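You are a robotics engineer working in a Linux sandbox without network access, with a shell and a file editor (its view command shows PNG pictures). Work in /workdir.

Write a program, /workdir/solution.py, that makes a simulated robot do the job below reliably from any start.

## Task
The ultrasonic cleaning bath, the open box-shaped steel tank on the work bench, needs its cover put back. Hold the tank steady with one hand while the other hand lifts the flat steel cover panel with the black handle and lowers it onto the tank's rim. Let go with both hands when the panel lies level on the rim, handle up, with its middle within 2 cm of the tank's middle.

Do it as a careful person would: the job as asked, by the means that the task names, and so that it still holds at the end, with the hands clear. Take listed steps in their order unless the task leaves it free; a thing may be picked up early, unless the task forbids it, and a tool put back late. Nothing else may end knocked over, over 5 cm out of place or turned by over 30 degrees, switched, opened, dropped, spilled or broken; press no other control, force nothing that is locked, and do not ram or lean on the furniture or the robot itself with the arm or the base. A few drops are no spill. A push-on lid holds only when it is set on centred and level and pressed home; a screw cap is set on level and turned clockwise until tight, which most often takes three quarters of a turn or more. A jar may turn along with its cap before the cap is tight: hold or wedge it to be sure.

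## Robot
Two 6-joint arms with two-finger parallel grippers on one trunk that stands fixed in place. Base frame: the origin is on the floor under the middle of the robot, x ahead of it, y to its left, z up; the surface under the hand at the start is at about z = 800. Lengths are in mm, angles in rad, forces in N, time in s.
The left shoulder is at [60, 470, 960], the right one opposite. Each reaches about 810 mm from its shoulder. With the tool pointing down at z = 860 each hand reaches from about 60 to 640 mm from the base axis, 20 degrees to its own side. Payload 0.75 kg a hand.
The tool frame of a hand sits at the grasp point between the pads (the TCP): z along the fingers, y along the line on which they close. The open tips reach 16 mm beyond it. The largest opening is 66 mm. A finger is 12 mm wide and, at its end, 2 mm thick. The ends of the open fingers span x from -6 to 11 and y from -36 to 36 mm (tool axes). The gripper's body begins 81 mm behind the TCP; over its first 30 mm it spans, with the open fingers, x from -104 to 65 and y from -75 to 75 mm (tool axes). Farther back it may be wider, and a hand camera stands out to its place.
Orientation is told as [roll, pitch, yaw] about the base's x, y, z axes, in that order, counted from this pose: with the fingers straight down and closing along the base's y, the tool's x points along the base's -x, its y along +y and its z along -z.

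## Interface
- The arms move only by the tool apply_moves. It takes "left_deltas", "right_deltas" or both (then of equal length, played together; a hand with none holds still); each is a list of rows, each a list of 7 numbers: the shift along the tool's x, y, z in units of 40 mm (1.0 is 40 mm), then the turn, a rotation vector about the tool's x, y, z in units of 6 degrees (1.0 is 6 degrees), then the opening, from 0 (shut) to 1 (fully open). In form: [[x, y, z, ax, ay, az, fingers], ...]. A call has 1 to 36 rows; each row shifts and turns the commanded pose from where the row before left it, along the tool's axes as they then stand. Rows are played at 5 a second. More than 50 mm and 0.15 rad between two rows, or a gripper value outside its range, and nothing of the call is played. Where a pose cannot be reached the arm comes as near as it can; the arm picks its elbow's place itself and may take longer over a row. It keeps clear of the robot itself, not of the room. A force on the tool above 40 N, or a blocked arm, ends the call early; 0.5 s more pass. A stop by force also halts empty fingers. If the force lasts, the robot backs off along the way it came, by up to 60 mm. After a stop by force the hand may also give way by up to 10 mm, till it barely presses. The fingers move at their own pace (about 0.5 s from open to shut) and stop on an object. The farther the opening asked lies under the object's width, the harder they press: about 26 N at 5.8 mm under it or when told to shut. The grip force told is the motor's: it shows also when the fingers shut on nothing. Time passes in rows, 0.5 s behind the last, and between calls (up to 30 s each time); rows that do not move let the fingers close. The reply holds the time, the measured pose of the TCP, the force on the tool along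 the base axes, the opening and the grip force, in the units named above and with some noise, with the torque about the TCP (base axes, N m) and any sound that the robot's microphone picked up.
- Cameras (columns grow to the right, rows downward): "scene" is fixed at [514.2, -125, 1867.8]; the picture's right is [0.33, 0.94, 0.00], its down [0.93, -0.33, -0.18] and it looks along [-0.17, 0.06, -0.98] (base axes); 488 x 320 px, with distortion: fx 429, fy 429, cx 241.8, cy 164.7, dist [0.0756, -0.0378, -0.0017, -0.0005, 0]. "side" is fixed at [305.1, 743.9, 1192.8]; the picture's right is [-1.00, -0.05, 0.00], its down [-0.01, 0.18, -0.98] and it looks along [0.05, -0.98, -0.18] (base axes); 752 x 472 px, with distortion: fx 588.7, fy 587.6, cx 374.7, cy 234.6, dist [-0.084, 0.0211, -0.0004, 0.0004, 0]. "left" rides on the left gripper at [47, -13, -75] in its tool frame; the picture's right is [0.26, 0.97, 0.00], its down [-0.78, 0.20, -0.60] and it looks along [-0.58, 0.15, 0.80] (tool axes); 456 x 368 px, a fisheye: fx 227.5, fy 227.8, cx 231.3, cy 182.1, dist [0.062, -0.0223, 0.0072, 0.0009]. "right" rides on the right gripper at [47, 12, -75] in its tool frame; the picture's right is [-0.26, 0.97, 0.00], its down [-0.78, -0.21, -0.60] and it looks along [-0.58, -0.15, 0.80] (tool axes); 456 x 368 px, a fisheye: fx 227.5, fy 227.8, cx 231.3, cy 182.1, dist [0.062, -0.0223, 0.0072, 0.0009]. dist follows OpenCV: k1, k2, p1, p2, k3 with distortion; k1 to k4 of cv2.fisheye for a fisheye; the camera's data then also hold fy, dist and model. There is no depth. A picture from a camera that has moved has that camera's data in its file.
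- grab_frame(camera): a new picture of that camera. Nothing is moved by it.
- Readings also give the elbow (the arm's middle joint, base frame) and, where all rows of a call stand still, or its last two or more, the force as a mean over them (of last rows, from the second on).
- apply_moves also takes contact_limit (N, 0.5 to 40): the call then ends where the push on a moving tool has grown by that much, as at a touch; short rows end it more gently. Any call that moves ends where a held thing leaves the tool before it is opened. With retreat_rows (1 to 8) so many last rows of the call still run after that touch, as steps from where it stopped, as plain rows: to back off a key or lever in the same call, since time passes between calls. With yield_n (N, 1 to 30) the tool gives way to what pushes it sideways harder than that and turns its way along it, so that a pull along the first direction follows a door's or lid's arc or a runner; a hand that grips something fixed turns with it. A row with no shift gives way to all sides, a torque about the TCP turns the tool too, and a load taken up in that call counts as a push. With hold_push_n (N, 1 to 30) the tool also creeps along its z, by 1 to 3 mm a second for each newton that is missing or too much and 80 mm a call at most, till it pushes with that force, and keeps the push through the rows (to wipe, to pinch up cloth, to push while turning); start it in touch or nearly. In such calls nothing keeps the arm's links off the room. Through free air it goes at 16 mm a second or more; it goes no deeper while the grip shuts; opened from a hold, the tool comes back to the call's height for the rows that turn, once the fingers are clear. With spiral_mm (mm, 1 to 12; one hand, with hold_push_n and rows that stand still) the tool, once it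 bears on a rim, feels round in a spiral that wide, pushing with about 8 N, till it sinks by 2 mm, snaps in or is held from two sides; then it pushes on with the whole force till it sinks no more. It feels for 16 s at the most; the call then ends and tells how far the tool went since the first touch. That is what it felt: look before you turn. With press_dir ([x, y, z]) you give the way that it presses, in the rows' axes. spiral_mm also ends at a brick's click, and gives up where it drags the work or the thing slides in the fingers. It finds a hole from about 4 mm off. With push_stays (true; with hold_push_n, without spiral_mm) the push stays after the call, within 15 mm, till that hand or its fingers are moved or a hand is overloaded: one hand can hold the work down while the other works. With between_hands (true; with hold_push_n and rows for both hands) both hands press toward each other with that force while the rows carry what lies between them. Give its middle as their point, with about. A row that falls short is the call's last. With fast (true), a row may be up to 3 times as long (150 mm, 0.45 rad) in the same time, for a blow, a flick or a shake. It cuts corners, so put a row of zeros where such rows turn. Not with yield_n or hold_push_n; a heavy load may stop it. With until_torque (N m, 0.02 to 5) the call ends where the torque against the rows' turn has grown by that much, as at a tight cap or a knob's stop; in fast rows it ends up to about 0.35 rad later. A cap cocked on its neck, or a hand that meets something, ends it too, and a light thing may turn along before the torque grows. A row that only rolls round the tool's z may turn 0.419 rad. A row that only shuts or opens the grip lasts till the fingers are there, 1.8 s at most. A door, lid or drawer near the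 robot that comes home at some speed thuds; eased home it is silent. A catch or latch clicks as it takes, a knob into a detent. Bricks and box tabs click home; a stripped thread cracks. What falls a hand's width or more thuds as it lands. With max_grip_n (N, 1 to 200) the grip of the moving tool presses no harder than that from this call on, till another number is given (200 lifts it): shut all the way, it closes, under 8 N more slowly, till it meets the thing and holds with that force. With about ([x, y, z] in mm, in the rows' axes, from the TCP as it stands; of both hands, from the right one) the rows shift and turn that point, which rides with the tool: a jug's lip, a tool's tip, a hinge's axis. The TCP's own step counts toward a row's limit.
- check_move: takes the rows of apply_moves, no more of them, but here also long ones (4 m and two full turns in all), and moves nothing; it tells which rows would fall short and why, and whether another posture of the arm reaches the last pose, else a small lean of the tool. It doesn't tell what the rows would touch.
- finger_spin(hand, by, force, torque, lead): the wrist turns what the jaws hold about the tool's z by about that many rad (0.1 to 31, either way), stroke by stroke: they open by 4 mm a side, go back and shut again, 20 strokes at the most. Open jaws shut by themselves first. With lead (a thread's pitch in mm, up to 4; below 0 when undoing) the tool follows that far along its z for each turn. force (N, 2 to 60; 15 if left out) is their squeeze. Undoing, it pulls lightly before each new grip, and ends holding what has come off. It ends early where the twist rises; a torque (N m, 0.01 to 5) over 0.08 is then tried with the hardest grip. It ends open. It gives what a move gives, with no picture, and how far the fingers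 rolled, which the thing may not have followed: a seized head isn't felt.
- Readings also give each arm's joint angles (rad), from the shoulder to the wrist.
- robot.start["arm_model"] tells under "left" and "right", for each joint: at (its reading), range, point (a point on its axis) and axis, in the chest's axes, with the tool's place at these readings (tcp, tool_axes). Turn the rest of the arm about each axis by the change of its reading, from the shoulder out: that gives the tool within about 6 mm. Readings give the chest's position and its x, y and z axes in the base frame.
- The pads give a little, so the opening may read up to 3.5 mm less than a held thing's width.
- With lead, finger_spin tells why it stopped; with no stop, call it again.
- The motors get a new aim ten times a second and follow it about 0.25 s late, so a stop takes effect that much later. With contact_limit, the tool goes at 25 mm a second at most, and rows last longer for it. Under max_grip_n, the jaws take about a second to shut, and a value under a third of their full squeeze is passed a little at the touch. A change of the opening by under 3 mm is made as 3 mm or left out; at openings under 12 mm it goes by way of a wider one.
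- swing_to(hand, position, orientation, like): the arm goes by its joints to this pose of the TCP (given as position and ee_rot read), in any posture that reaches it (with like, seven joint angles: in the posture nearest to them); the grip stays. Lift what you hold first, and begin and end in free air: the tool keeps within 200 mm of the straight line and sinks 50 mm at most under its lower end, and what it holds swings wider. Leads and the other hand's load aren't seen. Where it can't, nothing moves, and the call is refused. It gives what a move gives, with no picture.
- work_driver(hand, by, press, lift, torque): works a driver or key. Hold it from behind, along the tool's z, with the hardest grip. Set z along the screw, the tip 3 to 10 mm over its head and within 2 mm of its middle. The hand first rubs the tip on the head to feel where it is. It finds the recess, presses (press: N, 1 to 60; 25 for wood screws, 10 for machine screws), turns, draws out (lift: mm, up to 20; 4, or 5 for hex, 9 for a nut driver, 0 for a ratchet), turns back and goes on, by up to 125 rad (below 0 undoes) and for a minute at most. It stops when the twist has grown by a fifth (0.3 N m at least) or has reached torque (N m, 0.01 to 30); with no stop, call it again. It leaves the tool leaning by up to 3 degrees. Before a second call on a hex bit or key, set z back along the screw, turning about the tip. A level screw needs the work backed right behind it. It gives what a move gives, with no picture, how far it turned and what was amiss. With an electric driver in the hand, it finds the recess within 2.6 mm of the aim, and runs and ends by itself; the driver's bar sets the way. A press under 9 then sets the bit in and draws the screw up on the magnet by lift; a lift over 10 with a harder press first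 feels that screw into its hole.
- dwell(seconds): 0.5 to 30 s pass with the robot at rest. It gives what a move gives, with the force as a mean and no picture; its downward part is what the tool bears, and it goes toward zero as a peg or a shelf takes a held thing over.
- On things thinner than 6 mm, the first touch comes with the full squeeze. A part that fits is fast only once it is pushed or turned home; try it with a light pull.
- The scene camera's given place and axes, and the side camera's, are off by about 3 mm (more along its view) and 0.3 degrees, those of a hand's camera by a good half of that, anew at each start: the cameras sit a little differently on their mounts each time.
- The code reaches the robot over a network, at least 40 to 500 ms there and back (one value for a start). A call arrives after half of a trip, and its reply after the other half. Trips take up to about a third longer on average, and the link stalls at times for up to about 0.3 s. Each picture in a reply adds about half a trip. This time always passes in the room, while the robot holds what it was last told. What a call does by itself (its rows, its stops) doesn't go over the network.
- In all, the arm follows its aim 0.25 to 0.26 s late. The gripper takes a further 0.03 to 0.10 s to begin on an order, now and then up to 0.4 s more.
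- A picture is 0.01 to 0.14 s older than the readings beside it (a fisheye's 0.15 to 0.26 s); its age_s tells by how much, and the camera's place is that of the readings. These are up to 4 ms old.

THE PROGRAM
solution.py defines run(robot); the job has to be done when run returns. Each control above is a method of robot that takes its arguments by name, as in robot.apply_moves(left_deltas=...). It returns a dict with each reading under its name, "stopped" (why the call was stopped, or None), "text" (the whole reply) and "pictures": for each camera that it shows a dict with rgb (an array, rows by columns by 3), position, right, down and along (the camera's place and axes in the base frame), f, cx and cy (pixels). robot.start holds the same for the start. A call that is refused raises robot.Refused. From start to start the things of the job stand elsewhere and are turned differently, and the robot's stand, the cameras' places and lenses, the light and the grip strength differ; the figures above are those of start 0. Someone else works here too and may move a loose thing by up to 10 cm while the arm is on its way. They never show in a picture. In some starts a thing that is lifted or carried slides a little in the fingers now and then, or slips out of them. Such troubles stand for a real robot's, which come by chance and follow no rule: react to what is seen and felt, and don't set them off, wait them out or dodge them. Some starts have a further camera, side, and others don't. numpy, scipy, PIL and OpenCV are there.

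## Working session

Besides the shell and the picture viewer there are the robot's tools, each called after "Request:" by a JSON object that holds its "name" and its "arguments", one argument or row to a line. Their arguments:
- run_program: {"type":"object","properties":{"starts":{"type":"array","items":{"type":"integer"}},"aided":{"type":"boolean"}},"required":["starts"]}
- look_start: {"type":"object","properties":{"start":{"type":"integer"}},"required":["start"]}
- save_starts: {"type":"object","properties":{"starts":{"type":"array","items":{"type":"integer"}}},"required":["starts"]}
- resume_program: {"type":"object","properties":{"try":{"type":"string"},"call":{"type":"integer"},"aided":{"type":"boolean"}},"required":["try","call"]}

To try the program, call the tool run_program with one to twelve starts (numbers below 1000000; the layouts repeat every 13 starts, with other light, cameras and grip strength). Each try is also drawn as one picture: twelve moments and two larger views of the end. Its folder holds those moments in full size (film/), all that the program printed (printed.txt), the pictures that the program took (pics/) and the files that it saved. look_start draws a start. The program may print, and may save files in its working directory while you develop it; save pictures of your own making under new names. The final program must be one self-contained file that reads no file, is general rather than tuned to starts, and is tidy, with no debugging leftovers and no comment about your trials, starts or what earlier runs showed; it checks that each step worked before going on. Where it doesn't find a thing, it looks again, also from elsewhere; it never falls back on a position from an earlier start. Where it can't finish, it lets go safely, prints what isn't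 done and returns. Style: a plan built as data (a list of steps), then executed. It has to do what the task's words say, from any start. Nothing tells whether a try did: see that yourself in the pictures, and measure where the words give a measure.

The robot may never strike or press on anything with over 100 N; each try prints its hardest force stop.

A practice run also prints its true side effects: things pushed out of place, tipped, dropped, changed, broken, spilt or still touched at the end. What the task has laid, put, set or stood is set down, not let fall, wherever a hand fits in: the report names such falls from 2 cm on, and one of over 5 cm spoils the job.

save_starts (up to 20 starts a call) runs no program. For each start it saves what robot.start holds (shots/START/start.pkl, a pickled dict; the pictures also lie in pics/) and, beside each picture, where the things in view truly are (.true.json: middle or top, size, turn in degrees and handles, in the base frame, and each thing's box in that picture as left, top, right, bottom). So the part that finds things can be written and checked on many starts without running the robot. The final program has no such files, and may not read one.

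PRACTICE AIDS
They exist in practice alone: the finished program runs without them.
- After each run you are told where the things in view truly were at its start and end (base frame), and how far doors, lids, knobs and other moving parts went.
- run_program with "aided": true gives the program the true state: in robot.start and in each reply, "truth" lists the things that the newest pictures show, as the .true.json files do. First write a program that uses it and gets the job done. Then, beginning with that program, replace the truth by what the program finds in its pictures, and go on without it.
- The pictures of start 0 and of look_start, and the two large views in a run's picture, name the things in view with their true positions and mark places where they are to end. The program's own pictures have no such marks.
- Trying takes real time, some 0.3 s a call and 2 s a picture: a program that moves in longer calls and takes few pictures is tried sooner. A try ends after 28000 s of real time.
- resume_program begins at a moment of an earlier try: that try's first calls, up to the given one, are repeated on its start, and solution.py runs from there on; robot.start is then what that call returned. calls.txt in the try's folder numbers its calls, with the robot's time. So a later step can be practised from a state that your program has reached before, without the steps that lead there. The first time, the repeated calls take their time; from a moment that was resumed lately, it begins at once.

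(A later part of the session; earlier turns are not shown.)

Request:
{"name": "run_program", "arguments": {
  "starts": [36,34,35,37,38,39,40,41],
  "aided": true
}}

```text
start 36: the program ran to its end; ended at 252 s after 184 calls; force stops 0; side effects: none; picture: runs/013_start36/film.png
truly, at the start (base frame, mm): ultrasonic bath middle [498.0, 100.0, 890.0], turned 90.0 degrees; bath lid middle [408.0, -172.0, 816.0], turned -167.0 degrees; ultrasonic bath timer knob middle [594.0, 134.0, 832.0], turned to 0.0 degrees (shut 0.0, open 270.0); air duster trigger key middle [350.0, -500.0, 969.0], slid to -0.0 (shut 0.0, open 2.0); macro pad d key middle [566.0, 273.0, 820.0], slid to -0.0 (shut 0.0, open 4.0)
truly, at the end (base frame, mm): ultrasonic bath middle [499.0, 100.0, 890.0], turned 90.0 degrees; bath lid middle [500.0, 102.0, 996.0], turned -90.0 degrees; air duster trigger key middle [350.0, -500.0, 969.0], slid to -0.0 (shut 0.0, open 2.0); air duster middle [393.0, -500.0, 883.0], turned 90.0 degrees; macro pad d key middle [566.0, 273.0, 820.0], slid to -0.0 (shut 0.0, open 4.0); macro pad c key middle [566.0, 297.0, 820.0], slid to -0.0 (shut 0.0, open 4.0); macro pad power switch middle [569.0, 248.0, 818.0], turned to -0.0 degrees (shut 0.0, open 24.0); macro pad b key middle [566.0, 321.0, 820.0], slid to -0.0 (shut 0.0, open 4.0); macro pad a key middle [566.0, 345.0, 820.0], slid to -0.0 (shut 0.0, open 4.0); macro pad middle [590.0, 300.0, 810.0], turned -90.0 degrees; ultrasonic bath timer knob middle [596.0, 133.0, 832.0], turned to 0.0 degrees (shut 0.0, open 270.0); battery tester test key middle [578.0, 432.0, 822.0], slid to -0.0 (shut 0.0, open 2.0); battery tester middle [600.0, 450.0, 814.0], turned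 -90.0 degrees; key switch middle [700.0, 250.0, 810.0], turned -90.0 degrees; key switch middle [700.0, 290.0, 810.0], turned -90.0 degrees; switch tray middle [700.0, 290.0, 806.0], turned -90.0 degrees
truly, parts that move: ultrasonic bath timer knob turns from 0 (shut) to 270 (open) degrees: 0 at the start, 0 to 0 on the way, 0 at the end; air duster trigger key slides from 0 (shut) to 2 (open) mm: -0 at the start, -0 to -0 on the way, -0 at the end; macro pad d key slides from 0 (shut) to 4 (open) mm: -0 at the start, -0 to -0 on the way, -0 at the end; macro pad a key slides from 0 (shut) to 4 (open) mm: -0 at the start, -0 to -0 on the way, -0 at the end; macro pad b key slides from 0 (shut) to 4 (open) mm: -0 at the start, -0 to -0 on the way, -0 at the end; macro pad c key slides from 0 (shut) to 4 (open) mm: -0 at the start, -0 to -0 on the way, -0 at the end; battery tester test key slides from 0 (shut) to 2 (open) mm: -0 at the start, -0 to -0 on the way, -0 at the end; macro pad power switch turns from 0 (shut) to 24 (open) degrees: -0 at the start, -0 to -0 on the way, -0 at the end
Could not confirm that the cover is seated: it lies askew, 78 mm off the tank's middle.
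Could not bring the cover over its seat: the right arm stopped (stopped in row 5 (right hand): the held thing left the tool; the commanded pose is now the measured one).
Done: the cover lies on the rim, 4 mm from the tank's middle.

start 34: the program ran to its end; ended at 149 s after 100 calls; force stops 0; side effects: none; picture: runs/013_start34/film.png
truly, at the start (base frame, mm): ultrasonic bath middle [448.0, 50.0, 890.0], turned 90.0 degrees; bath lid middle [389.0, -202.0, 816.0], turned -172.0 degrees; ultrasonic bath timer knob middle [544.0, 84.0, 832.0], turned to 0.0 degrees (shut 0.0, open 270.0); macro pad d key middle [516.0, 223.0, 820.0], slid to -0.0 (shut 0.0, open 4.0); macro pad c key middle [516.0, 247.0, 820.0], slid to -0.0 (shut 0.0, open 4.0); macro pad b key middle [516.0, 271.0, 820.0], slid to -0.0 (shut 0.0, open 4.0); macro pad a key middle [516.0, 295.0, 820.0], slid to -0.0 (shut 0.0, open 4.0); macro pad middle [540.0, 250.0, 810.0], turned -90.0 degrees; air duster trigger key middle [300.0, -550.0, 969.0], slid to -0.0 (shut 0.0, open 2.0)
truly, at the end (base frame, mm): ultrasonic bath middle [448.0, 50.0, 890.0], turned 90.0 degrees; bath lid middle [446.0, 51.0, 996.0], turned -89.0 degrees; air duster trigger key middle [300.0, -550.0, 969.0], slid to -0.0 (shut 0.0, open 2.0); air duster middle [343.0, -550.0, 883.0], turned 90.0 degrees; macro pad c key middle [516.0, 247.0, 820.0], slid to -0.0 (shut 0.0, open 4.0); macro pad d key middle [516.0, 223.0, 820.0], slid to -0.0 (shut 0.0, open 4.0); macro pad b key middle [516.0, 271.0, 820.0], slid to -0.0 (shut 0.0, open 4.0); macro pad a key middle [516.0, 295.0, 820.0], slid to -0.0 (shut 0.0, open 4.0); macro pad power switch middle [519.0, 198.0, 818.0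], turned to -0.0 degrees (shut 0.0, open 24.0); macro pad middle [540.0, 250.0, 810.0], turned -90.0 degrees; battery tester test key middle [528.0, 382.0, 822.0], slid to -0.0 (shut 0.0, open 2.0); ultrasonic bath timer knob middle [545.0, 83.0, 832.0], turned to 0.0 degrees (shut 0.0, open 270.0); battery tester middle [550.0, 400.0, 814.0], turned -90.0 degrees; key switch middle [650.0, 240.0, 810.0], turned -90.0 degrees; key switch middle [650.0, 200.0, 810.0], turned -90.0 degrees; key switch middle [650.0, 280.0, 810.0], turned -90.0 degrees
truly, parts that move: ultrasonic bath timer knob turns from 0 (shut) to 270 (open) degrees: 0 at the start, 0 to 0 on the way, 0 at the end; macro pad d key slides from 0 (shut) to 4 (open) mm: -0 at the start, -0 to -0 on the way, -0 at the end; macro pad c key slides from 0 (shut) to 4 (open) mm: -0 at the start, -0 to -0 on the way, -0 at the end; macro pad b key slides from 0 (shut) to 4 (open) mm: -0 at the start, -0 to -0 on the way, -0 at the end; macro pad a key slides from 0 (shut) to 4 (open) mm: -0 at the start, -0 to -0 on the way, -0 at the end; air duster trigger key slides from 0 (shut) to 2 (open) mm: -0 at the start, -0 to -0 on the way, -0 at the end; battery tester test key slides from 0 (shut) to 2 (open) mm: -0 at the start, -0 to -0 on the way, -0 at the end; macro pad power switch turns from 0 (shut) to 24 (open) degrees: -0 at the start, -0 to -0 on the way, -0 at the end
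Could not bring the fingers astride the handle: the hand's camera does not show it where it should be.
Done: the cover lies on the rim, 2 mm from the tank's middle.

start 35: the program ran to its end; ended at 217 s after 139 calls; force stops 0; side effects: none; picture: runs/013_start35/film.png
truly, at the start (base frame, mm): ultrasonic bath middle [448.0, 150.0, 890.0], turned 90.0 degrees; bath lid middle [473.0, -96.0, 816.0], turned 6.0 degrees; macro pad c key middle [516.0, 347.0, 820.0], slid to -0.0 (shut 0.0, open 4.0); macro pad b key middle [516.0, 371.0, 820.0], slid to -0.0 (shut 0.0, open 4.0); macro pad a key middle [516.0, 395.0, 820.0], slid to -0.0 (shut 0.0, open 4.0); macro pad middle [540.0, 350.0, 810.0], turned -90.0 degrees; battery tester test key middle [528.0, 482.0, 822.0], slid to -0.0 (shut 0.0, open 2.0); air duster trigger key middle [300.0, -450.0, 969.0], slid to -0.0 (shut 0.0, open 2.0); key switch middle [650.0, 300.0, 810.0], turned -90.0 degrees; key switch middle [650.0, 340.0, 810.0], turned -90.0 degrees; battery tester middle [550.0, 500.0, 814.0], turned -90.0 degrees; switch tray middle [650.0, 340.0, 806.0], turned -90.0 degrees; key switch middle [650.0, 380.0, 810.0], turned -90.0 degrees
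truly, at the end (base frame, mm): ultrasonic bath middle [449.0, 150.0, 890.0], turned 90.0 degrees; bath lid middle [451.0, 153.0, 996.0], turned 90.0 degrees; air duster trigger key middle [300.0, -450.0, 969.0], slid to -0.0 (shut 0.0, open 2.0); air duster middle [342.0, -450.0, 883.0], turned 90.0 degrees; macro pad d key middle [516.0, 323.0, 820.0], slid to -0.0 (shut 0.0, open 4.0); macro pad c key middle [516.0, 347.0, 820.0], slid to -0.0 (shut 0.0, open 4.0); macro pad b key middle [516.0, 371.0, 820.0], slid to -0.0 (shut 0.0, open 4.0); macro pad power switch middle [519.0, 298.0, 818.0], turned to -0.0 degrees (shut 0.0, open 24.0); macro pad a key middle [516.0, 395.0, 820.0], slid to -0.0 (shut 0.0, open 4.0); macro pad middle [540.0, 350.0, 810.0], turned -90.0 degrees; battery tester test key middle [528.0, 482.0, 822.0], slid to -0.0 (shut 0.0, open 2.0); battery tester middle [550.0, 500.0, 814.0], turned -90.0 degrees; key switch middle [650.0, 340.0, 810.0], turned -90.0 degrees; key switch middle [650.0, 300.0, 810.0], turned -90.0 degrees; key switch middle [650.0, 380.0, 810.0], turned -90.0 degrees; switch tray middle [650.0, 340.0, 806.0], turned -90.0 degrees
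truly, parts that move: macro pad c key slides from 0 (shut) to 4 (open) mm: -0 at the start, -0 to -0 on the way, -0 at the end; macro pad b key slides from 0 (shut) to 4 (open) mm: -0 at the start, -0 to -0 on the way, -0 at the end; macro pad a key slides from 0 (shut) to 4 (open) mm: -0 at the start, -0 to -0 on the way, -0 at the end; battery tester test key slides from 0 (shut) to 2 (open) mm: -0 at the start, -0 to -0 on the way, -0 at the end; air duster trigger key slides from 0 (shut) to 2 (open) mm: -0 at the start, -0 to -0 on the way, -0 at the end; macro pad d key slides from 0 (shut) to 4 (open) mm: -0 at the start, -0 to -0 on the way, -0 at the end; macro pad power switch turns from 0 (shut) to 24 (open) degrees: -0 at the start, -0 to -0 on the way, -0 at the end; label printer power switch turns from 0 (shut) to 24 (open) degrees: -0 at the start, -0 to -0 on the way, -0 at the end
Could not confirm that the cover is seated: it lies askew, 62 mm off the tank's middle.
Done: the cover lies on the rim, 5 mm from the tank's middle.

start 37: the program ran to its end; ended at 117 s after 83 calls; force stops 0; side effects: none; picture: runs/013_start37/film.png
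truly, at the start (base frame, mm): ultrasonic bath middle [448.0, 150.0, 890.0], turned 90.0 degrees; bath lid middle [493.0, -123.0, 816.0], turned -166.0 degrees; ultrasonic bath timer knob middle [544.0, 184.0, 832.0], turned to 0.0 degrees (shut 0.0, open 270.0); macro pad c key middle [516.0, 347.0, 820.0], slid to -0.0 (shut 0.0, open 4.0); macro pad b key middle [516.0, 371.0, 820.0], slid to -0.0 (shut 0.0, open 4.0); macro pad a key middle [516.0, 395.0, 820.0], slid to -0.0 (shut 0.0, open 4.0); macro pad middle [540.0, 350.0, 810.0], turned -90.0 degrees; air duster trigger key middle [300.0, -450.0, 969.0], slid to -0.0 (shut 0.0, open 2.0); air duster middle [342.0, -450.0, 883.0], turned 90.0 degrees; battery tester test key middle [528.0, 482.0, 822.0], slid to -0.0 (shut 0.0, open 2.0); key switch middle [650.0, 300.0, 810.0], turned -90.0 degrees; key switch middle [650.0, 340.0, 810.0], turned -90.0 degrees; switch tray middle [650.0, 340.0, 806.0], turned -90.0 degrees; badge blank middle [520.0, -320.0, 803.0], turned -90.0 degrees; battery tester middle [550.0, 500.0, 814.0], turned -90.0 degrees; key switch middle [650.0, 380.0, 810.0], turned -90.0 degrees
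truly, at the end (base frame, mm): ultrasonic bath middle [449.0, 150.0, 890.0], turned 90.0 degrees; bath lid middle [446.0, 153.0, 996.0], turned -87.0 degrees; air duster trigger key middle [300.0, -450.0, 969.0], slid to -0.0 (shut 0.0, open 2.0); air duster middle [342.0, -450.0, 883.0], turned 90.0 degrees; macro pad d key middle [516.0, 323.0, 820.0], slid to -0.0 (shut 0.0, open 4.0); macro pad c key middle [516.0, 347.0, 820.0], slid to -0.0 (shut 0.0, open 4.0); macro pad b key middle [516.0, 371.0, 820.0], slid to -0.0 (shut 0.0, open 4.0); macro pad power switch middle [519.0, 298.0, 818.0], turned to -0.0 degrees (shut 0.0, open 24.0); macro pad a key middle [516.0, 395.0, 820.0], slid to -0.0 (shut 0.0, open 4.0); macro pad middle [540.0, 350.0, 810.0], turned -90.0 degrees; ultrasonic bath timer knob middle [546.0, 183.0, 832.0], turned to 0.0 degrees (shut 0.0, open 270.0); battery tester test key middle [528.0, 482.0, 822.0], slid to -0.0 (shut 0.0, open 2.0); battery tester middle [550.0, 500.0, 814.0], turned -90.0 degrees; key switch middle [650.0, 340.0, 810.0], turned -90.0 degrees; key switch middle [650.0, 300.0, 810.0], turned -90.0 degrees; key switch middle [650.0, 380.0, 810.0], turned -90.0 degrees
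truly, parts that move: ultrasonic bath timer knob turns from 0 (shut) to 270 (open) degrees: 0 at the start, 0 to 0 on the way, 0 at the end; macro pad c key slides from 0 (shut) to 4 (open) mm: -0 at the start, -0 to -0 on the way, -0 at the end; macro pad b key slides from 0 (shut) to 4 (open) mm: -0 at the start, -0 to -0 on the way, -0 at the end; macro pad a key slides from 0 (shut) to 4 (open) mm: -0 at the start, -0 to -0 on the way, -0 at the end; air duster trigger key slides from 0 (shut) to 2 (open) mm: -0 at the start, -0 to -0 on the way, -0 at the end; battery tester test key slides from 0 (shut) to 2 (open) mm: -0 at the start, -0 to -0 on the way, -0 at the end; macro pad d key slides from 0 (shut) to 4 (open) mm: -0 at the start, -0 to -0 on the way, -0 at the end; macro pad power switch turns from 0 (shut) to 24 (open) degrees: -0 at the start, -0 to -0 on the way, -0 at the end
Done: the cover lies on the rim, 4 mm from the tank's middle.

start 38: the program ran to its end; ended at 139 s after 79 calls; force stops 0; side effects: none; picture: runs/013_start38/film.png
truly, at the start (base frame, mm): ultrasonic bath middle [448.0, 100.0, 890.0], turned 90.0 degrees; bath lid middle [360.0, -302.0, 816.0], turned -71.0 degrees; air duster trigger key middle [300.0, -500.0, 969.0], slid to -0.0 (shut 0.0, open 2.0); ultrasonic bath timer knob middle [544.0, 134.0, 832.0], turned to 0.0 degrees (shut 0.0, open 270.0); air duster middle [342.0, -500.0, 883.0], turned 90.0 degrees; badge blank middle [520.0, -370.0, 803.0], turned -90.0 degrees; macro pad b key middle [516.0, 321.0, 820.0], slid to -0.0 (shut 0.0, open 4.0); macro pad middle [540.0, 300.0, 810.0], turned -90.0 degrees; macro pad a key middle [516.0, 345.0, 820.0], slid to -0.0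 (shut 0.0, open 4.0)
truly, at the end (base frame, mm): ultrasonic bath middle [448.0, 99.0, 890.0], turned 90.0 degrees; bath lid middle [444.0, 95.0, 996.0], turned 89.0 degrees; air duster trigger key middle [300.0, -500.0, 969.0], slid to -0.0 (shut 0.0, open 2.0); air duster middle [342.0, -500.0, 883.0], turned 90.0 degrees; macro pad d key middle [516.0, 273.0, 820.0], slid to -0.0 (shut 0.0, open 4.0); macro pad c key middle [516.0, 297.0, 820.0], slid to -0.0 (shut 0.0, open 4.0); macro pad b key middle [516.0, 321.0, 820.0], slid to -0.0 (shut 0.0, open 4.0); macro pad power switch middle [519.0, 248.0, 818.0], turned to -0.0 degrees (shut 0.0, open 24.0); macro pad a key middle [516.0, 345.0, 820.0], slid to -0.0 (shut 0.0, open 4.0); macro pad middle [540.0, 300.0, 810.0], turned -90.0 degrees; ultrasonic bath timer knob middle [545.0, 133.0, 832.0], turned to 0.0 degrees (shut 0.0, open 270.0); battery tester test key middle [528.0, 432.0, 822.0], slid to -0.0 (shut 0.0, open 2.0); battery tester middle [550.0, 450.0, 814.0], turned -90.0 degrees; key switch middle [650.0, 290.0, 810.0], turned -90.0 degrees; key switch middle [650.0, 250.0, 810.0], turned -90.0 degrees; key switch middle [650.0, 330.0, 810.0], turned -90.0 degrees
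truly, parts that move: air duster trigger key slides from 0 (shut) to 2 (open) mm: -0 at the start, -0 to -0 on the way, -0 at the end; ultrasonic bath timer knob turns from 0 (shut) to 270 (open) degrees: 0 at the start, 0 to 0 on the way, 0 at the end; macro pad b key slides from 0 (shut) to 4 (open) mm: -0 at the start, -0 to -0 on the way, -0 at the end; macro pad a key slides from 0 (shut) to 4 (open) mm: -0 at the start, -0 to -0 on the way, -0 at the end; battery tester test key slides from 0 (shut) to 2 (open) mm: -0 at the start, -0 to -0 on the way, -0 at the end; macro pad d key slides from 0 (shut) to 4 (open) mm: -0 at the start, -0 to -0 on the way, -0 at the end; macro pad c key slides from 0 (shut) to 4 (open) mm: -0 at the start, -0 to -0 on the way, -0 at the end; macro pad power switch turns from 0 (shut) to 24 (open) degrees: -0 at the start, -0 to -0 on the way, -0 at the end
Done: the cover lies on the rim, 6 mm from the tank's middle.

start 39: the program ran to its end; ended at 199 s after 133 calls; force stops 0; side effects: none; picture: runs/013_start39/film.png
truly, at the start (base frame, mm): ultrasonic bath middle [448.0, 100.0, 890.0], turned 90.0 degrees; bath lid middle [359.0, -299.0, 816.0], turned 88.0 degrees; air duster trigger key middle [300.0, -500.0, 969.0], slid to -0.0 (shut 0.0, open 2.0); ultrasonic bath timer knob middle [544.0, 134.0, 832.0], turned to 0.0 degrees (shut 0.0, open 270.0); air duster middle [342.0, -500.0, 883.0], turned 90.0 degrees; badge blank middle [520.0, -370.0, 803.0], turned -90.0 degrees; macro pad c key middle [516.0, 297.0, 820.0], slid to -0.0 (shut 0.0, open 4.0); macro pad b key middle [516.0, 321.0, 820.0], slid to -0.0 (shut 0.0, open 4.0); macro pad middle [540.0, 300.0, 810.0],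 turned -90.0 degrees; macro pad a key middle [516.0, 345.0, 820.0], slid to -0.0 (shut 0.0, open 4.0)
truly, at the end (base frame, mm): ultrasonic bath middle [449.0, 99.0, 890.0], turned 90.0 degrees; bath lid middle [454.0, 101.0, 996.0], turned 88.0 degrees; air duster trigger key middle [300.0, -500.0, 969.0], slid to -0.0 (shut 0.0, open 2.0); air duster middle [342.0, -500.0, 883.0], turned 90.0 degrees; macro pad d key middle [516.0, 273.0, 820.0], slid to -0.0 (shut 0.0, open 4.0); macro pad c key middle [516.0, 297.0, 820.0], slid to -0.0 (shut 0.0, open 4.0); macro pad power switch middle [519.0, 248.0, 818.0], turned to -0.0 degrees (shut 0.0, open 24.0); macro pad b key middle [516.0, 321.0, 820.0], slid to -0.0 (shut 0.0, open 4.0); macro pad a key middle [516.0, 345.0, 820.0], slid to -0.0 (shut 0.0, open 4.0); macro pad middle [540.0, 300.0, 810.0], turned -90.0 degrees; ultrasonic bath timer knob middle [546.0, 133.0, 832.0], turned to 0.0 degrees (shut 0.0, open 270.0); battery tester test key middle [528.0, 432.0, 822.0], slid to -0.0 (shut 0.0, open 2.0); battery tester middle [550.0, 450.0, 814.0], turned -90.0 degrees; key switch middle [650.0, 250.0, 810.0], turned -90.0 degrees; key switch middle [650.0, 290.0, 810.0], turned -90.0 degrees; switch tray middle [650.0, 290.0, 806.0], turned -90.0 degrees
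truly, parts that move: air duster trigger key slides from 0 (shut) to 2 (open) mm: -0 at the start, -0 to -0 on the way, -0 at the end; ultrasonic bath timer knob turns from 0 (shut) to 270 (open) degrees: 0 at the start, 0 to 0 on the way, 0 at the end; macro pad c key slides from 0 (shut) to 4 (open) mm: -0 at the start, -0 to -0 on the way, -0 at the end; macro pad b key slides from 0 (shut) to 4 (open) mm: -0 at the start, -0 to -0 on the way, -0 at the end; macro pad a key slides from 0 (shut) to 4 (open) mm: -0 at the start, -0 to -0 on the way, -0 at the end; battery tester test key slides from 0 (shut) to 2 (open) mm: -0 at the start, -0 to -0 on the way, -0 at the end; macro pad d key slides from 0 (shut) to 4 (open) mm: -0 at the start, -0 to -0 on the way, -0 at the end; macro pad power switch turns from 0 (shut) to 24 (open) degrees: -0 at the start, -0 to -0 on the way, -0 at the end
Could not confirm that the cover is seated: it lies askew, 87 mm off the tank's middle.
Done: the cover lies on the rim, 5 mm from the tank's middle.

start 40: the program ran to its end; ended at 125 s after 85 calls; force stops 0; side effects: none; picture: runs/013_start40/film.png
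truly, at the start (base frame, mm): ultrasonic bath middle [448.0, 100.0, 890.0], turned 90.0 degrees; bath lid middle [495.0, -156.0, 816.0], turned -173.0 degrees; ultrasonic bath timer knob middle [544.0, 134.0, 832.0], turned to 0.0 degrees (shut 0.0, open 270.0); air duster trigger key middle [300.0, -500.0, 969.0], slid to -0.0 (shut 0.0, open 2.0); macro pad b key middle [516.0, 321.0, 820.0], slid to -0.0 (shut 0.0, open 4.0); macro pad middle [540.0, 300.0, 810.0], turned -90.0 degrees; macro pad a key middle [516.0, 345.0, 820.0], slid to -0.0 (shut 0.0, open 4.0)
truly, at the end (base frame, mm): ultrasonic bath middle [449.0, 100.0, 890.0], turned 90.0 degrees; bath lid middle [449.0, 100.0, 996.0], turned -91.0 degrees; air duster trigger key middle [300.0, -500.0, 969.0], slid to -0.0 (shut 0.0, open 2.0); air duster middle [342.0, -500.0, 883.0], turned 90.0 degrees; macro pad d key middle [516.0, 273.0, 820.0], slid to -0.0 (shut 0.0, open 4.0); macro pad c key middle [516.0, 297.0, 820.0], slid to -0.0 (shut 0.0, open 4.0); macro pad b key middle [516.0, 321.0, 820.0], slid to -0.0 (shut 0.0, open 4.0); macro pad power switch middle [519.0, 248.0, 818.0], turned to -0.0 degrees (shut 0.0, open 24.0); macro pad a key middle [516.0, 345.0, 820.0], slid to -0.0 (shut 0.0, open 4.0); macro pad middle [540.0, 300.0, 810.0], turned -90.0 degrees; ultrasonic bath timer knob middle [545.0, 133.0, 832.0], turned to 0.0 degrees (shut 0.0, open 270.0); battery tester test key middle [528.0, 432.0, 822.0], slid to -0.0 (shut 0.0, open 2.0); battery tester middle [550.0, 450.0, 814.0], turned -90.0 degrees; key switch middle [650.0, 290.0, 810.0], turned -90.0 degrees; key switch middle [650.0, 250.0, 810.0], turned -90.0 degrees; key switch middle [650.0, 330.0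, 810.0], turned -90.0 degrees
truly, parts that move: ultrasonic bath timer knob turns from 0 (shut) to 270 (open) degrees: 0 at the start, 0 to 0 on the way, 0 at the end; air duster trigger key slides from 0 (shut) to 2 (open) mm: -0 at the start, -0 to -0 on the way, -0 at the end; macro pad b key slides from 0 (shut) to 4 (open) mm: -0 at the start, -0 to -0 on the way, -0 at the end; macro pad a key slides from 0 (shut) to 4 (open) mm: -0 at the start, -0 to -0 on the way, -0 at the end; battery tester test key slides from 0 (shut) to 2 (open) mm: -0 at the start, -0 to -0 on the way, -0 at the end; macro pad d key slides from 0 (shut) to 4 (open) mm: -0 at the start, -0 to -0 on the way, -0 at the end; macro pad c key slides from 0 (shut) to 4 (open) mm: -0 at the start, -0 to -0 on the way, -0 at the end; macro pad power switch turns from 0 (shut) to 24 (open) degrees: -0 at the start, -0 to -0 on the way, -0 at the end
Done: the cover lies on the rim, 2 mm from the tank's middle.

start 41: the program ran to its end; ended at 244 s after 163 calls; force stops 0; side effects: none; picture: runs/013_start41/film.png
truly, at the start (base frame, mm): ultrasonic bath middle [448.0, 50.0, 890.0], turned 90.0 degrees; bath lid middle [477.0, -253.0, 816.0], turned -8.0 degrees; ultrasonic bath timer knob middle [544.0, 84.0, 832.0], turned to 0.0 degrees (shut 0.0, open 270.0); air duster trigger key middle [300.0, -550.0, 969.0], slid to -0.0 (shut 0.0, open 2.0); macro pad power switch middle [519.0, 198.0, 818.0], turned to -0.0 degrees (shut 0.0, open 24.0); macro pad d key middle [516.0, 223.0, 820.0], slid to -0.0 (shut 0.0, open 4.0); macro pad c key middle [516.0, 247.0, 820.0], slid to -0.0 (shut 0.0, open 4.0); air duster middle [342.0, -550.0, 883.0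], turned 90.0 degrees; macro pad middle [540.0, 250.0, 810.0], turned -90.0 degrees; badge blank middle [520.0, -420.0, 803.0], turned -90.0 degrees
truly, at the end (base frame, mm): ultrasonic bath middle [449.0, 49.0, 890.0], turned 90.0 degrees; bath lid middle [448.0, 49.0, 996.0], turned 90.0 degrees; air duster trigger key middle [300.0, -550.0, 969.0], slid to -0.0 (shut 0.0, open 2.0); air duster middle [342.0, -550.0, 883.0], turned 90.0 degrees; macro pad d key middle [516.0, 223.0, 820.0], slid to -0.0 (shut 0.0, open 4.0); macro pad c key middle [516.0, 247.0, 820.0], slid to -0.0 (shut 0.0, open 4.0); macro pad power switch middle [519.0, 198.0, 818.0], turned to -0.0 degrees (shut 0.0, open 24.0); macro pad b key middle [516.0, 271.0, 820.0], slid to -0.0 (shut 0.0, open 4.0); macro pad a key middle [516.0, 295.0, 820.0], slid to -0.0 (shut 0.0, open 4.0); macro pad middle [540.0, 250.0, 810.0], turned -90.0 degrees; ultrasonic bath timer knob middle [546.0, 83.0, 832.0], turned to 0.0 degrees (shut 0.0, open 270.0); battery tester test key middle [528.0, 382.0, 822.0], slid to -0.0 (shut 0.0, open 2.0); battery tester middle [550.0, 400.0, 814.0], turned -90.0 degrees; key switch middle [650.0, 200.0, 810.0], turned -90.0 degrees; key switch middle [650.0, 240.0, 810.0], turned -90.0 degrees; switch tray middle [650.0, 240.0, 806.0], turned -90.0 degrees
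truly, parts that move: ultrasonic bath timer knob turns from 0 (shut) to 270 (open) degrees: 0 at the start, 0 to 0 on the way, 0 at the end; air duster trigger key slides from 0 (shut) to 2 (open) mm: -0 at the start, -0 to -0 on the way, -0 at the end; macro pad power switch turns from 0 (shut) to 24 (open) degrees: -0 at the start, -0 to -0 on the way, -0 at the end; macro pad d key slides from 0 (shut) to 4 (open) mm: -0 at the start, -0 to -0 on the way, -0 at the end; macro pad c key slides from 0 (shut) to 4 (open) mm: -0 at the start, -0 to -0 on the way, -0 at the end; battery tester test key slides from 0 (shut) to 2 (open) mm: -0 at the start, -0 to -0 on the way, -0 at the end; macro pad b key slides from 0 (shut) to 4 (open) mm: -0 at the start, -0 to -0 on the way, -0 at the end; macro pad a key slides from 0 (shut) to 4 (open) mm: -0 at the start, -0 to -0 on the way, -0 at the end
Could not bring the fingers astride the handle: the hand's camera does not show it where it should be.
Could not bring the cover over its seat: it did not get there.
Done: the cover lies on the rim, 6 mm from the tank's middle.
```

```bash
cd /workdir && for s in 34 41; do echo == $s; grep -v "^  [a-z_ ]\{10\} [lr] t" runs/013_start$s/trace.txt | cut -c1-170 | sed -n '/STEP reach_cover/,/Could not/p' | head -24; done; echo; grep -n "STEP centre_cover" runs/013_start41/trace.txt;  sed -n '/STEP centre_cover/,/Could not bring the cover/p' runs/013_start41/trace.txt | cut -c1-190 | head -50
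```

```text
== 34
STEP reach_cover
    grip cost 1.0 lean 40 roll -18 off 0 short 0.0 yaw 8 seat [445.9  50.3 980. ]
    look 6 scene TRUE lid [389.0, -202.0, 816.0] y-172 t0 z800  tank [448.0, 50.0, 890.0] y90 t0 z800
    fit 6 scene LID p[ 386.6 -204.5  800.2] y8.9 up[-0.  0.] d[ 0.8 -0.5  0.2] m1.00 n142 h1.00 M141
    fit 6 scene LID p[ 386.7 -204.5  800.2] y8.9 up[-0.  0.] d[ 0.7 -1.5  0.2] m1.00 n142 h1.00 M141
    fit 6 scene LID p[ 387.3 -204.4  800.1] y9.1 up[-0.  0.] d[-13.7  -1.4   0.1] m1.00 n143 h1.00 M139
    look 7 scene TRUE lid [389.0, -202.0, 816.0] y-172 t0 z800  tank [448.0, 50.0, 890.0] y90 t0 z800
    fit 7 scene LID p[ 386.6 -204.4  800. ] y8.9 up[-0.  0.] d[ 0.8 -0.4 -0. ] m1.00 n122 h1.00 M124
    fit 7 scene LID p[ 386.7 -204.4  799.9] y9.0 up[-0. -0.] d[ 0.7 -1.4 -0.1] m1.00 n122 h1.00 M124
    fit 7 scene LID p[ 387.4 -204.3  800. ] y9.2 up[ 0. -0.] d[-13.6  -1.3  -0. ] m0.99 n122 h1.00 M120
STEP straddle_handle
    look 8 right TRUE lid [389.0, -202.0, 816.0] y-172 t0 z800  tank [448.0, 50.0, 890.0] y90 t0 z800
    fit 8 right LID p[ 389.5 -195.3  798.7] y9.0 up[-0.9 -0.9] d[ 3.6  8.7 -1.3] m1.00 n91 h1.00 M85
    look 9 right TRUE lid [355.0, -278.0, 816.0] y-172 t0 z800  tank [448.0, 50.0, 890.0] y90 t0 z800
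    fit 9 right LID p[ 399.7 -195.7  808.9] y9.1 up[-4.8 -0.7] d[10.3 -0.4 10.1] m0.31 n117 h0.00 M7
    look 10 right TRUE lid [355.0, -278.0, 816.0] y-172 t0 z800  tank [448.0, 50.0, 890.0] y90 t0 z800
    fit 10 right LID p[ 374.2 -214.3  795.1] y6.0 up[3.6 1.4] d[-15.2 -19.   -3.7] m0.31 n114 h0.00 M13
Could not bring the fingers astride the handle: the hand's camera does not show it where it should be.
STEP reach_cover
    grip cost 1.0 lean 40 roll -18 off 0 short 0.0 yaw 8 seat [445.9  50.3 980. ]
    look 12 scene TRUE lid [355.0, -278.0, 816.0] y-172 t0 z800  tank [448.0, 50.0, 890.0] y90 t0 z800
    fit 12 scene LID p[ 352.7 -281.3  800. ] y8.7 up[-0.  0.] d[ 0.2 -0.8 -0. ] m0.96 n161 h1.00 M145
    fit 12 scene LID p[ 352.7 -281.3  800. ] y8.8 up[-0.  0.] d[-0.3 -0.3 -0. ] m0.97 n162 h1.00 M147
    fit 12 scene LID p[ 353.2 -281.2  800. ] y8.8 up[-0.  0.] d[-14.8  -3.2  -0. ] m0.97 n164 h1.00 M144
== 41
STEP reach_cover
    grip cost 1.1 lean 37 roll -24 off 0 short 0.0 yaw -9 seat [454.2  49.  980. ]
    look 6 scene TRUE lid [477.0, -253.0, 816.0] y-8 t0 z800  tank [448.0, 50.0, 890.0] y90 t0 z800
    fit 6 scene LID p[ 484.  -256.3  799. ] y171.5 up[-0. -0.] d[ 0.  -0.1 -1. ] m1.00 n192 h1.00 M172
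    fit 6 scene LID p[ 484.  -256.2  799.2] y171.5 up[-0. -0.] d[-1.  -2.2 -0.8] m1.00 n192 h1.00 M172
    fit 6 scene LID p[ 483.8 -256.2  799.1] y171.5 up[-0. -0.] d[13.8 -2.2 -0.9] m1.00 n192 h1.00 M170
    look 7 scene TRUE lid [477.0, -253.0, 816.0] y-8 t0 z800  tank [448.0, 50.0, 890.0] y90 t0 z800
    fit 7 scene LID p[ 483.4 -256.2  799.4] y171.2 up[ 0. -0.] d[-0.6  0.1 -0.6] m1.00 n93 h0.53 M88
    fit 7 scene LID p[ 483.4 -256.   799.5] y171.1 up[ 0. -0.] d[-1.6 -2.  -0.5] m1.00 n95 h0.58 M90
STEP straddle_handle
    look 8 right TRUE lid [477.0, -253.0, 816.0] y-8 t0 z800  tank [448.0, 50.0, 890.0] y90 t0 z800
    fit 8 right LID p[ 483.  -251.1  797.3] y-10.6 up[-1.4 -0.6] d[-1.   5.1 -2.7] m0.94 n95 h0.75 M77
    look 9 right TRUE lid [446.0, -207.0, 816.0] y-8 t0 z800  tank [448.0, 50.0, 890.0] y90 t0 z800
    fit 9 right LID p[ 485.2 -230.5  787.9] y-9.6 up[-1.3 -5.3] d[ 2.2 20.6 -9.4] m0.38 n98 h0.00 M12
    look 10 right TRUE lid [446.0, -207.0, 816.0] y-8 t0 z800  tank [448.0, 50.0, 890.0] y90 t0 z800
    fit 10 right LID p[ 485.8 -229.8  787. ] y-10.5 up[-1.9 -5.6] d[  2.8  21.3 -10.2] m0.47 n97 h0.00 M21
Could not bring the fingers astride the handle: the hand's camera does not show it where it should be.
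STEP reach_cover
    grip cost 1.3 lean 46 roll -12 off 0 short 0.0 yaw -9 seat [454.2  49.  980. ]
    look 12 scene TRUE lid [446.0, -207.0, 816.0] y-8 t0 z800  tank [448.0, 50.0, 890.0] y90 t0 z800
    fit 12 scene LID p[ 452.8 -210.3  798.8] y171.4 up[-0. -0.] d[-0.  -0.  -1.2] m1.00 n168 h1.00 M149
    fit 12 scene LID p[ 452.8 -210.3  798.9] y171.3 up[-0. -0.] d[ 0.8 -1.3 -1.1] m1.00 n168 h1.00 M149
    fit 12 scene LID p[ 453.2 -210.3  798.9] y171.3 up[-0. -0.] d[-13.8   1.7  -1.1] m1.00 n168 h1.00 M146
    look 13 scene TRUE lid [446.0, -207.0, 816.0] y-8 t0 z800  tank [448.0, 50.0, 890.0] y90 t0 z800

119:STEP centre_cover
216:STEP centre_cover
STEP centre_cover
  centre_cov r t105 n6 p[ 444.8   39.  1036.9] lag[-0.6  0.8 14.8] [ 1.2 -0.8  0.1] F[-20.1 -23.2 -11.3] |33| sp588 g5.4/33.3 L36.3/5.9 
  centre_cov r t106 n2 p[ 445.4   38.4 1037.7] lag[-1.4  0.5 14.2] [ 1.3 -0.6 -0.1] F[-13.4 -17.7  -7.8] |24| sp589 g5.4/32.5 L36.3/6.3 
  centre_cov r t108 n2 p[ 445.7   38.5 1037.1] lag[-1.7  1.  14.2] [ 1.4 -0.7  0. ] F[5.3 5.9 5.7] |10| sp589 g5.4/32.7 L36.3/6.4 
  centre_cov r t109 n2 p[ 445.6   38.6 1036.8] lag[-2.   1.3 14.5] [ 1.4 -0.8  0.2] F[-0.6 -0.6  1.2] |1| sp589 g5.4/32.8 L36.3/6.3 
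    look 20 right TRUE lid [446.0, 36.0, 1031.0] y95 t4 z1006  tank [448.0, 50.0, 890.0] y90 t0 z800
    fit 20 right LID p[ 444.8   38.  1008.2] y90.1 up[-0.2 -2. ] d[-0.2  0.1  0.5] m0.90 n47 h1.00 M64
  centre_cov r t111 n2 p[ 440.6   35.  1030.3] lag[-1.7  0.6 20.7] [ 1.8 -1.3  0.2] F[-13.3 -16.1 -10.5] |23| sp589 g5.4/32.7 L36.3/6.4 
  centre_cov r t112 n2 p[ 440.8   35.1 1031.8] lag[-1.7 -0.5 25.5] [ 2.1 -1.6  0.3] F[-4.9 -6.3 -8.5] |12| sp589 g5.4/33.0 L36.2/5.8 
  centre_cov r t113 n2 p[ 440.3   34.6 1032.6] lag[-1.4 -1.1 29.5] [ 2.4 -1.9  0.1] F[ 8.9 12.   0.7] |15| sp589 g5.4/33.4 L36.2/6.1 
  centre_cov r t114 n2 p[ 439.8   34.2 1033.5] lag[-0.6 -1.4 32.5] [ 2.8 -2.2 -0.2] F[ -7.5  -7.  -10.5] |15| sp589 g5.4/32.8 L36.2/5.7 
    look 21 right TRUE lid [441.0, 32.0, 1027.0] y96 t7 z996  tank [448.0, 50.0, 890.0] y90 t0 z800
    fit 21 right LID p[ 438.3   34.2 1003.9] y91.1 up[ 2. -4.] d[-0.5  1.8 -1.1] m0.86 n48 h1.00 M62
  centre_cov r t116 n4 p[ 438.3   26.9 1032.9] lag[-4.7 -2.  37.2] [ 2.5 -2.1 -0.2] F[22.8 25.2  6.1] |35| sp589 g5.4/32.7 L36.2/5.9 
  centre_cov r t117 n2 p[ 433.6   25.1 1037.7] lag[-4.3 -1.4 37.1] [ 2.8 -1.9  0. ] F[12.  14.7 -0.5] |19| sp588 g5.4/33.0 L36.2/6.1 
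  centre_cov r t118 n2 p[ 433.2   24.8 1038. ] lag[-3.7 -0.5 36.7] [ 3.3 -1.8  0.2] F[ 2.4  1.6 -7.4] |8| sp588 g5.4/32.5 L36.2/6.5 
  centre_cov r t120 n2 p[ 431.7   26.2 1039.9] lag[-1.4 -0.7 34.5] [ 3.  -2.2 -0.1] F[-4.2 -3.3 -8.2] |10| sp588 g5.4/33.0 L36.2/5.7 
    look 22 right TRUE lid [433.0, 24.0, 1034.0] y96 t3 z1009  tank [448.0, 50.0, 890.0] y90 t0 z800
    fit 22 right LID p[ 430.9   24.5 1010.3] y90.5 up[ 0.3 -0.8] d[-0.1  0.1  0.1] m0.93 n48 h1.00 M64
Could not bring the cover over its seat: it did not get there.
STEP centre_cover
  centre_cov r t196 n5 p[ 447.2   48.3 1045.6] lag[-0.5  1.8 14.9] [ 1.1 -0.8  0. ] F[-15.3 -20.   -8.6] |27| sp557 g5.3/33.2 L34.4/4.4 
  centre_cov r t198 n3 p[ 447.8   49.3 1027. ] lag[-0.6  3.1 15.1] [ 1.4 -0.8  0.1] F[-12.8 -15.4  -5.8] |21| sp558 g5.3/33.5 L34.4/4.1 
    look 30 right TRUE lid [448.0, 48.0, 1023.0] y90 t0 z1006  tank [449.0, 50.0, 890.0] y90 t0 z800
    fit 30 right LID p[445.8  49.2 999.1] y87.3 up[1.7 0.5] d[ 0.2 -0.4 -0.3] m1.00 n41 h1.00 M64
  AT centre_cover [445.8  49.2 999.1] 87.3 [1.7 0.5] seat [445.5  51.1 971.6] 87.5 SLIDE [0.1 1.7 0.1] [-0.4  1.3 -0.7]
STEP lower_cover
  lower_cove r t200 n6 p[ 447.2   48.8 1012. ] lag[ 0.6  0.5 10. ] [ 0.9 -0.7 -0.2] F[-0.1  1.   1.2] |2| sp556 g5.3/33.2 L34.4/5.1 
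  lower_cove r t202 n2 p[ 446.7   47.9 1005.8] lag[ 1.1  1.4 11.2] [ 1.2 -0.9 -0.2] F[3.7 3.8 5. ] |7| sp553 g5.3/32.8 L34.4/4.7 
  lower_cove r t203 n2 p[ 446.7   47.7 1002.2] lag[1.1 1.6 9.8] [ 1.2 -0.9 -0.1] F[2.8 3.9 5.4] |7| sp552 g5.3/33.2 L34.4/5.3 
  lower_cove r t204 n2 p[ 447.5   48.6 1000.1] lag[0.3 0.7 6.9] [ 0.9 -0.7 -0.2] F[2.3 3.5 6.2] |7| sp551 g5.3/33.1 L34.4/5.7 
  lower_cove r t205 n2 p[448.3  49.9 999.9] lag[-0.5 -0.6  2.1] [ 0.2 -0.3  0. ] F[ 8.8 12.2 12.6] |20| sp550 g5.3/33.2 L34.4/5.2 
  lower_cove r t206 n2 p[448.7  50.4 999.8] lag[-0.9 -1.1 -2.8] [-0.3 -0.1 -0. ] F[ 9.3 12.4 13.9] |21| sp549 g5.3/32.8 L34.4/5.0 
  lower_cove r t207 n2 p[448.8  50.4 999.7] lag[-1.  -1.1 -7.7] [-0.7  0.1 -0.1] F[ 8.3 10.4 15.4] |20| sp547 g5.3/33.2 L34.4/5.0 
  lower_cove r t208 n2 p[449.2  50.5 999.5] lag[ -1.4  -1.2 -12.5] [-1.1  0.5 -0.1] F[ 7.   8.6 17. ] |20| sp546 g5.3/33.2 L34.4/5.6 
  lower_cove r t210 n4 p[449.3  50.8 999.5] lag[-0.1 -0.3  0. ] [-0.2  0.2  0. ] F[-1.5 -2.9  7.6] |8| sp546 g5.3/33.3 L34.4/4.7 
  AT lower_cover [447.6  51.3 971.6] 87.3 [ 1.1 -0.7] seat [445.5  51.1 971.6] 87.5 SLIDE [0.1 1.7 0.1] [-0.4  1.3 -0.7]
STEP nudge_cover
    look 31 scene TRUE lid [449.0, 49.0, 996.0] y90 t0 z980  tank [449.0, 50.0, 890.0] y90 t0 z800
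    fit 31 scene LID p[455.4  43.4 979.4] y90.6 up[ 0.2 -0.3] d[ 1.2 -5.6 -0.6] m0.85 n129 h0.67 M104
  AT nudge_cover [447.6  51.3 971.6] 87.3 [ 1.1 -0.7] seat [445.5  51.1 971.6] 87.5 SLIDE [0.1 1.7 0.1] [-0.4  1.3 -0.7]
STEP withdraw_right
  withdraw_r r t212 n4 p[ 451.    50.8 1001.7] lag[-1.8 -0.3 -2.2] [-0.4  0.5 -0. ] F[ 3.3  4.8 10.4] |12| sp546 g15.7/0.1 L34.4/5.1 
  withdraw_r r t213 n2 p[ 450.5   50.6 1001.8] lag[-1.5 -0.4  2.7] [ 0. -0.  0.] F[1.  3.  6.8] |7| sp546 g15.7/0.1 L34.3/5.3 
  withdraw_r r t214 n2 p[ 450.5   50.6 1001.8] lag[-1.7 -0.6  7.7] [ 0.4 -0.3  0.1] F[6.8 8.2 6.4] |12| sp546 g15.7/0.1 L34.3/5.0 
  withdraw_r r t216 n2 p[ 450.6   50.6 1001.8] lag[-2.1 -1.  12.7] [ 0.7 -0.5  0. ] F[12.9 14.3  9.3] |21| sp546 g16.1/0.0 L34.3/4.8 
  withdraw_r r t217 n2 p[ 450.3   50.4 1001.7] lag[-2.  -1.1 17.7] [ 1.1 -0.8  0.1] F[8.  8.2 1.7] |12| sp546 g15.8/0.0 L34.3/5.2 
  withdraw_r r t218 n2 p[ 449.9   50.1 1001.8] lag[-1.9 -1.2 22.6] [ 1.6 -1.1  0.2] F[ 5.6  6.9 -0.3] |9| sp546 g15.9/0.1 L34.3/4.5 
  withdraw_r r t219 n2 p[ 449.4   49.6 1002. ] lag[-1.7 -1.1 27.4] [ 2.  -1.5  0.2] F[ 7.2  8.8 -1.3] |11| sp546 g16.1/0.0 L34.3/4.6 
  withdraw_r r t220 n2 p[ 448.9   48.7 1001.9] lag[-1.5 -0.7 32.5] [ 2.4 -1.8  0.2] F[14.8 17.8  2.4] |23| sp545 g16.3/0.1 L34.3/4.7 
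```

```bash
cd /workdir && grep -n "grip cost\|Could not" runs/013_start36/trace.txt; n=$(grep -n "Could not bring the cover" runs/013_start36/trace.txt | cut -d: -f1); sed -n "$((n-16)),$((n+14))p" runs/013_start36/trace.txt | cut -c1-200
```

```text
33:    grip cost 11.2 lean 52 roll -15 off 0 short 0.8 yaw 13 seat [498.8  26.4 980. ]
127:Could not confirm that the cover is seated: it lies askew, 78 mm off the tank's middle.
135:    grip cost 6.2 lean 52 roll -36 off -6 short 4.2 yaw 90 seat [499.  101.4 980. ]
179:Could not bring the cover over its seat: the right arm stopped (stopped in row 5 (right hand): the held thing left the tool; the commanded pose is now the measured one).
201:    grip cost 5.9 lean 49 roll -39 off -12 short 5.4 yaw 91 seat [499.  101.4 980. ]
  grip_handl r t137 n4 p[ 494.5   23.8 1002.2] lag[ 2.7  0.9 10.6] [ 1.  -0.8 -0.1] F[-9.8 -7.6  0.7] |12| sp518 g7.1/33.0 L37.7/6.3 
  AT grip_handle [497.3  28.6 972.5] 91.3 [-1.1  2.3] seat [487.  106.2 969.1] 90.9 SLIDE [-0.1 -0.1  0.1] [ 0.1  0.1 -0.2]
STEP lift_cover
  lift_cover r t138 n2 p[ 494.3   24.7 1002.9] lag[ 2.6 -0.3 14.9] [ 1.2 -0.6 -0.6] F[0.1 1.2 1.4] |2| sp519 g7.1/32.8 L37.7/6.2 
  lift_cover r t139 n2 p[ 494.5   24.  1002.3] lag[ 2.1  0.  20.5] [ 1.5 -1.4 -0.1] F[-9.3 -6.9 -3.5] |12| sp519 g7.1/33.1 L37.7/6.2 
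  lift_cover r t141 n2 p[ 494.8   23.8 1003.1] lag[ 1.5 -0.1 24.7] [ 1.8 -1.6 -0.4] F[ 5.6  4.7 -0.8] |7| sp519 g7.1/33.0 L37.7/5.9 
  lift_cover r t142 n2 p[ 495.3   23.6 1003.6] lag[ 0.6 -0.3 29.2] [ 2.  -1.8 -0.3] F[-5.6 -2.  -5.4] |8| sp519 g7.1/32.9 L37.7/6.3 
  lift_cover r t143 n2 p[ 494.9   23.2 1002.9] lag[ 0.6 -0.4 34.9] [ 2.7 -2.3 -0.2] F[-3.4 -3.2 -8.5] |10| sp519 g7.1/32.8 L37.7/6.4 
  lift_cover r t144 n2 p[ 495.1   23.9 1004.5] lag[ 0.  -1.5 38.3] [ 2.6 -2.4 -0.5] F[ 5.5  5.3 -6.3] |10| sp519 g7.1/32.9 L37.7/6.4 
  lift_cover r t145 n2 p[ 495.    23.7 1004.9] lag[-0.3 -1.8 42.9] [ 2.9 -2.8 -0.5] F[11.7 10.3 -6.6] |17| sp519 g7.1/32.6 L37.7/6.5 
  lift_cover r t146 n5 p[ 497.9   22.4 1027.2] lag[-3.7 -0.4 45.9] [ 3.2 -2.8 -0. ] F[ -0.5   0.1 -12.4] |12| sp528 g7.1/33.1 L37.7/6.4 
    look 22 right TRUE lid [511.0, 19.0, 1021.0] y-89 t0 z1004  tank [499.0, 100.0, 890.0] y90 t0 z800
    fit 22 right LID p[500.9  26.5 997.4] y91.1 up[-1.1  3.1] d[ 0.2 -0.4 -0. ] m0.79 n48 h1.00 M59
  AT lift_cover [500.9  26.5 997.4] 91.1 [-1.1  3.1] seat [487.  106.2 969.1] 90.9 SLIDE [-0.3 -0.3 -0. ] [0.1 0.3 0.3]
STEP centre_cover
  centre_cov r t149 n10 p[ 488.6   57.4 1061.1] lag[-8.4 43.8 11.6] [ 1.6 -0.5 -0.1] F[2.2 1.8 0.7] |3| sp547 g0.0/25.3 L37.7/5.7 stopped in row 5 (right hand): the held thing left the tool; the comma
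Could not bring the cover over its seat: the right arm stopped (stopped in row 5 (right hand): the held thing left the tool; the commanded pose is now the measured one).
STEP withdraw_right
  withdraw_r r t151 n4 p[ 488.3   57.3 1061. ] lag[0.3 0.1 0.1] [ 0.1 -0.  -0.2] F[-7.  -6.1 -2.9] |10| sp548 g16.0/0.0 L37.4/5.0 
  withdraw_r r t152 n2 p[ 488.1   57.6 1061.3] lag[ 0.  -0.8  4.8] [ 0.4 -0.4 -0.3] F[5.4 5.5 0.7] |8| sp548 g16.0/0.1 L36.4/7.4 
  withdraw_r r t153 n2 p[ 488.7   57.5 1061.6] lag[-1.1 -1.3  9.5] [ 0.5 -0.6 -0.1] F[14.8 14.5  2.5] |21| sp548 g16.0/0.1 L36.4/7.0 
  withdraw_r r t154 n2 p[ 488.5   57.5 1061.6] lag[-1.4 -2.  14.5] [ 0.9 -0.7 -0.1] F[13.8 13.7  0.8] |19| sp547 g16.0/0.0 L36.0/5.4 
  withdraw_r r t155 n2 p[ 487.8   57.9 1062.2] lag[-1.3 -3.  18.9] [ 1.  -1.1 -0.3] F[15.1 17.7  1. ] |23| sp547 g16.0/0.1 L36.0/5.5 
  withdraw_r r t156 n2 p[ 488.    56.  1067.3] lag[-2.  -1.8 18.7] [ 1.4 -0.9 -0.1] F[10.4 10.  -2.7] |15| sp547 g16.0/0.0 L36.0/5.7 
  withdraw_r r t157 n3 p[ 484.8   56.5 1069.9] lag[-4.9 -1.1 18.6] [ 1.  -1.1  0.3] F[12.6 12.5 -3.1] |18| sp547 g36.0/0.0 L36.0/5.2 
  withdraw_r r t159 n4 p[ 475.7   57.6 1081.1] lag[-5.  -1.5 14.9] [ 0.7 -0.8  0.2] F[18.4 18.4  1.4] |26| sp546 g45.9/0.1 L35.7/4.3 
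  withdraw_r r t160 n2 p[ 475.1   56.5 1076.5] lag[-4.5 -0.8 15.8] [ 1.2 -0.7  0.1] F[12.2 11.5 -1.9] |17| sp545 g45.9/0.0 L35.4/7.9 
  withdraw_r r t162 n4 p[ 467.2   57.7 1087.4] lag[-5.  -1.4 16.7] [ 1.3 -0.7  0.2] F[13.6 13.  -0.5] |19| sp545 g56.1/0.0 L35.0/7.3 
  withdraw_r r t163 n5 p[ 432.7   21.8 1115.4] lag[-4.1 -2.9 11.3] [ 1.1 -0.8  0.2] F[17.4 17.7  5.4] |25| sp513 g56.1/0.1 L34.7/6.7 
  withdraw_r r t166 n0 p[ 204.2 -520.9 1148.2] lag[-4.2  0.9  1.8] [-0.3 -0.2 -0.6] F[ 9.3 -1.9  8.9] |13| sp418 g56.1/0.0 L34.3/5.4 
  withdraw_r r t167 n4 p[ 202.8 -521.3 1148. ] lag[-2.8  1.3  2. ] [-0.1 -0.6 -0.1] F[8.  0.1 7.9] |11| sp417 g66.0/0.0 L34.3/5.7 
```

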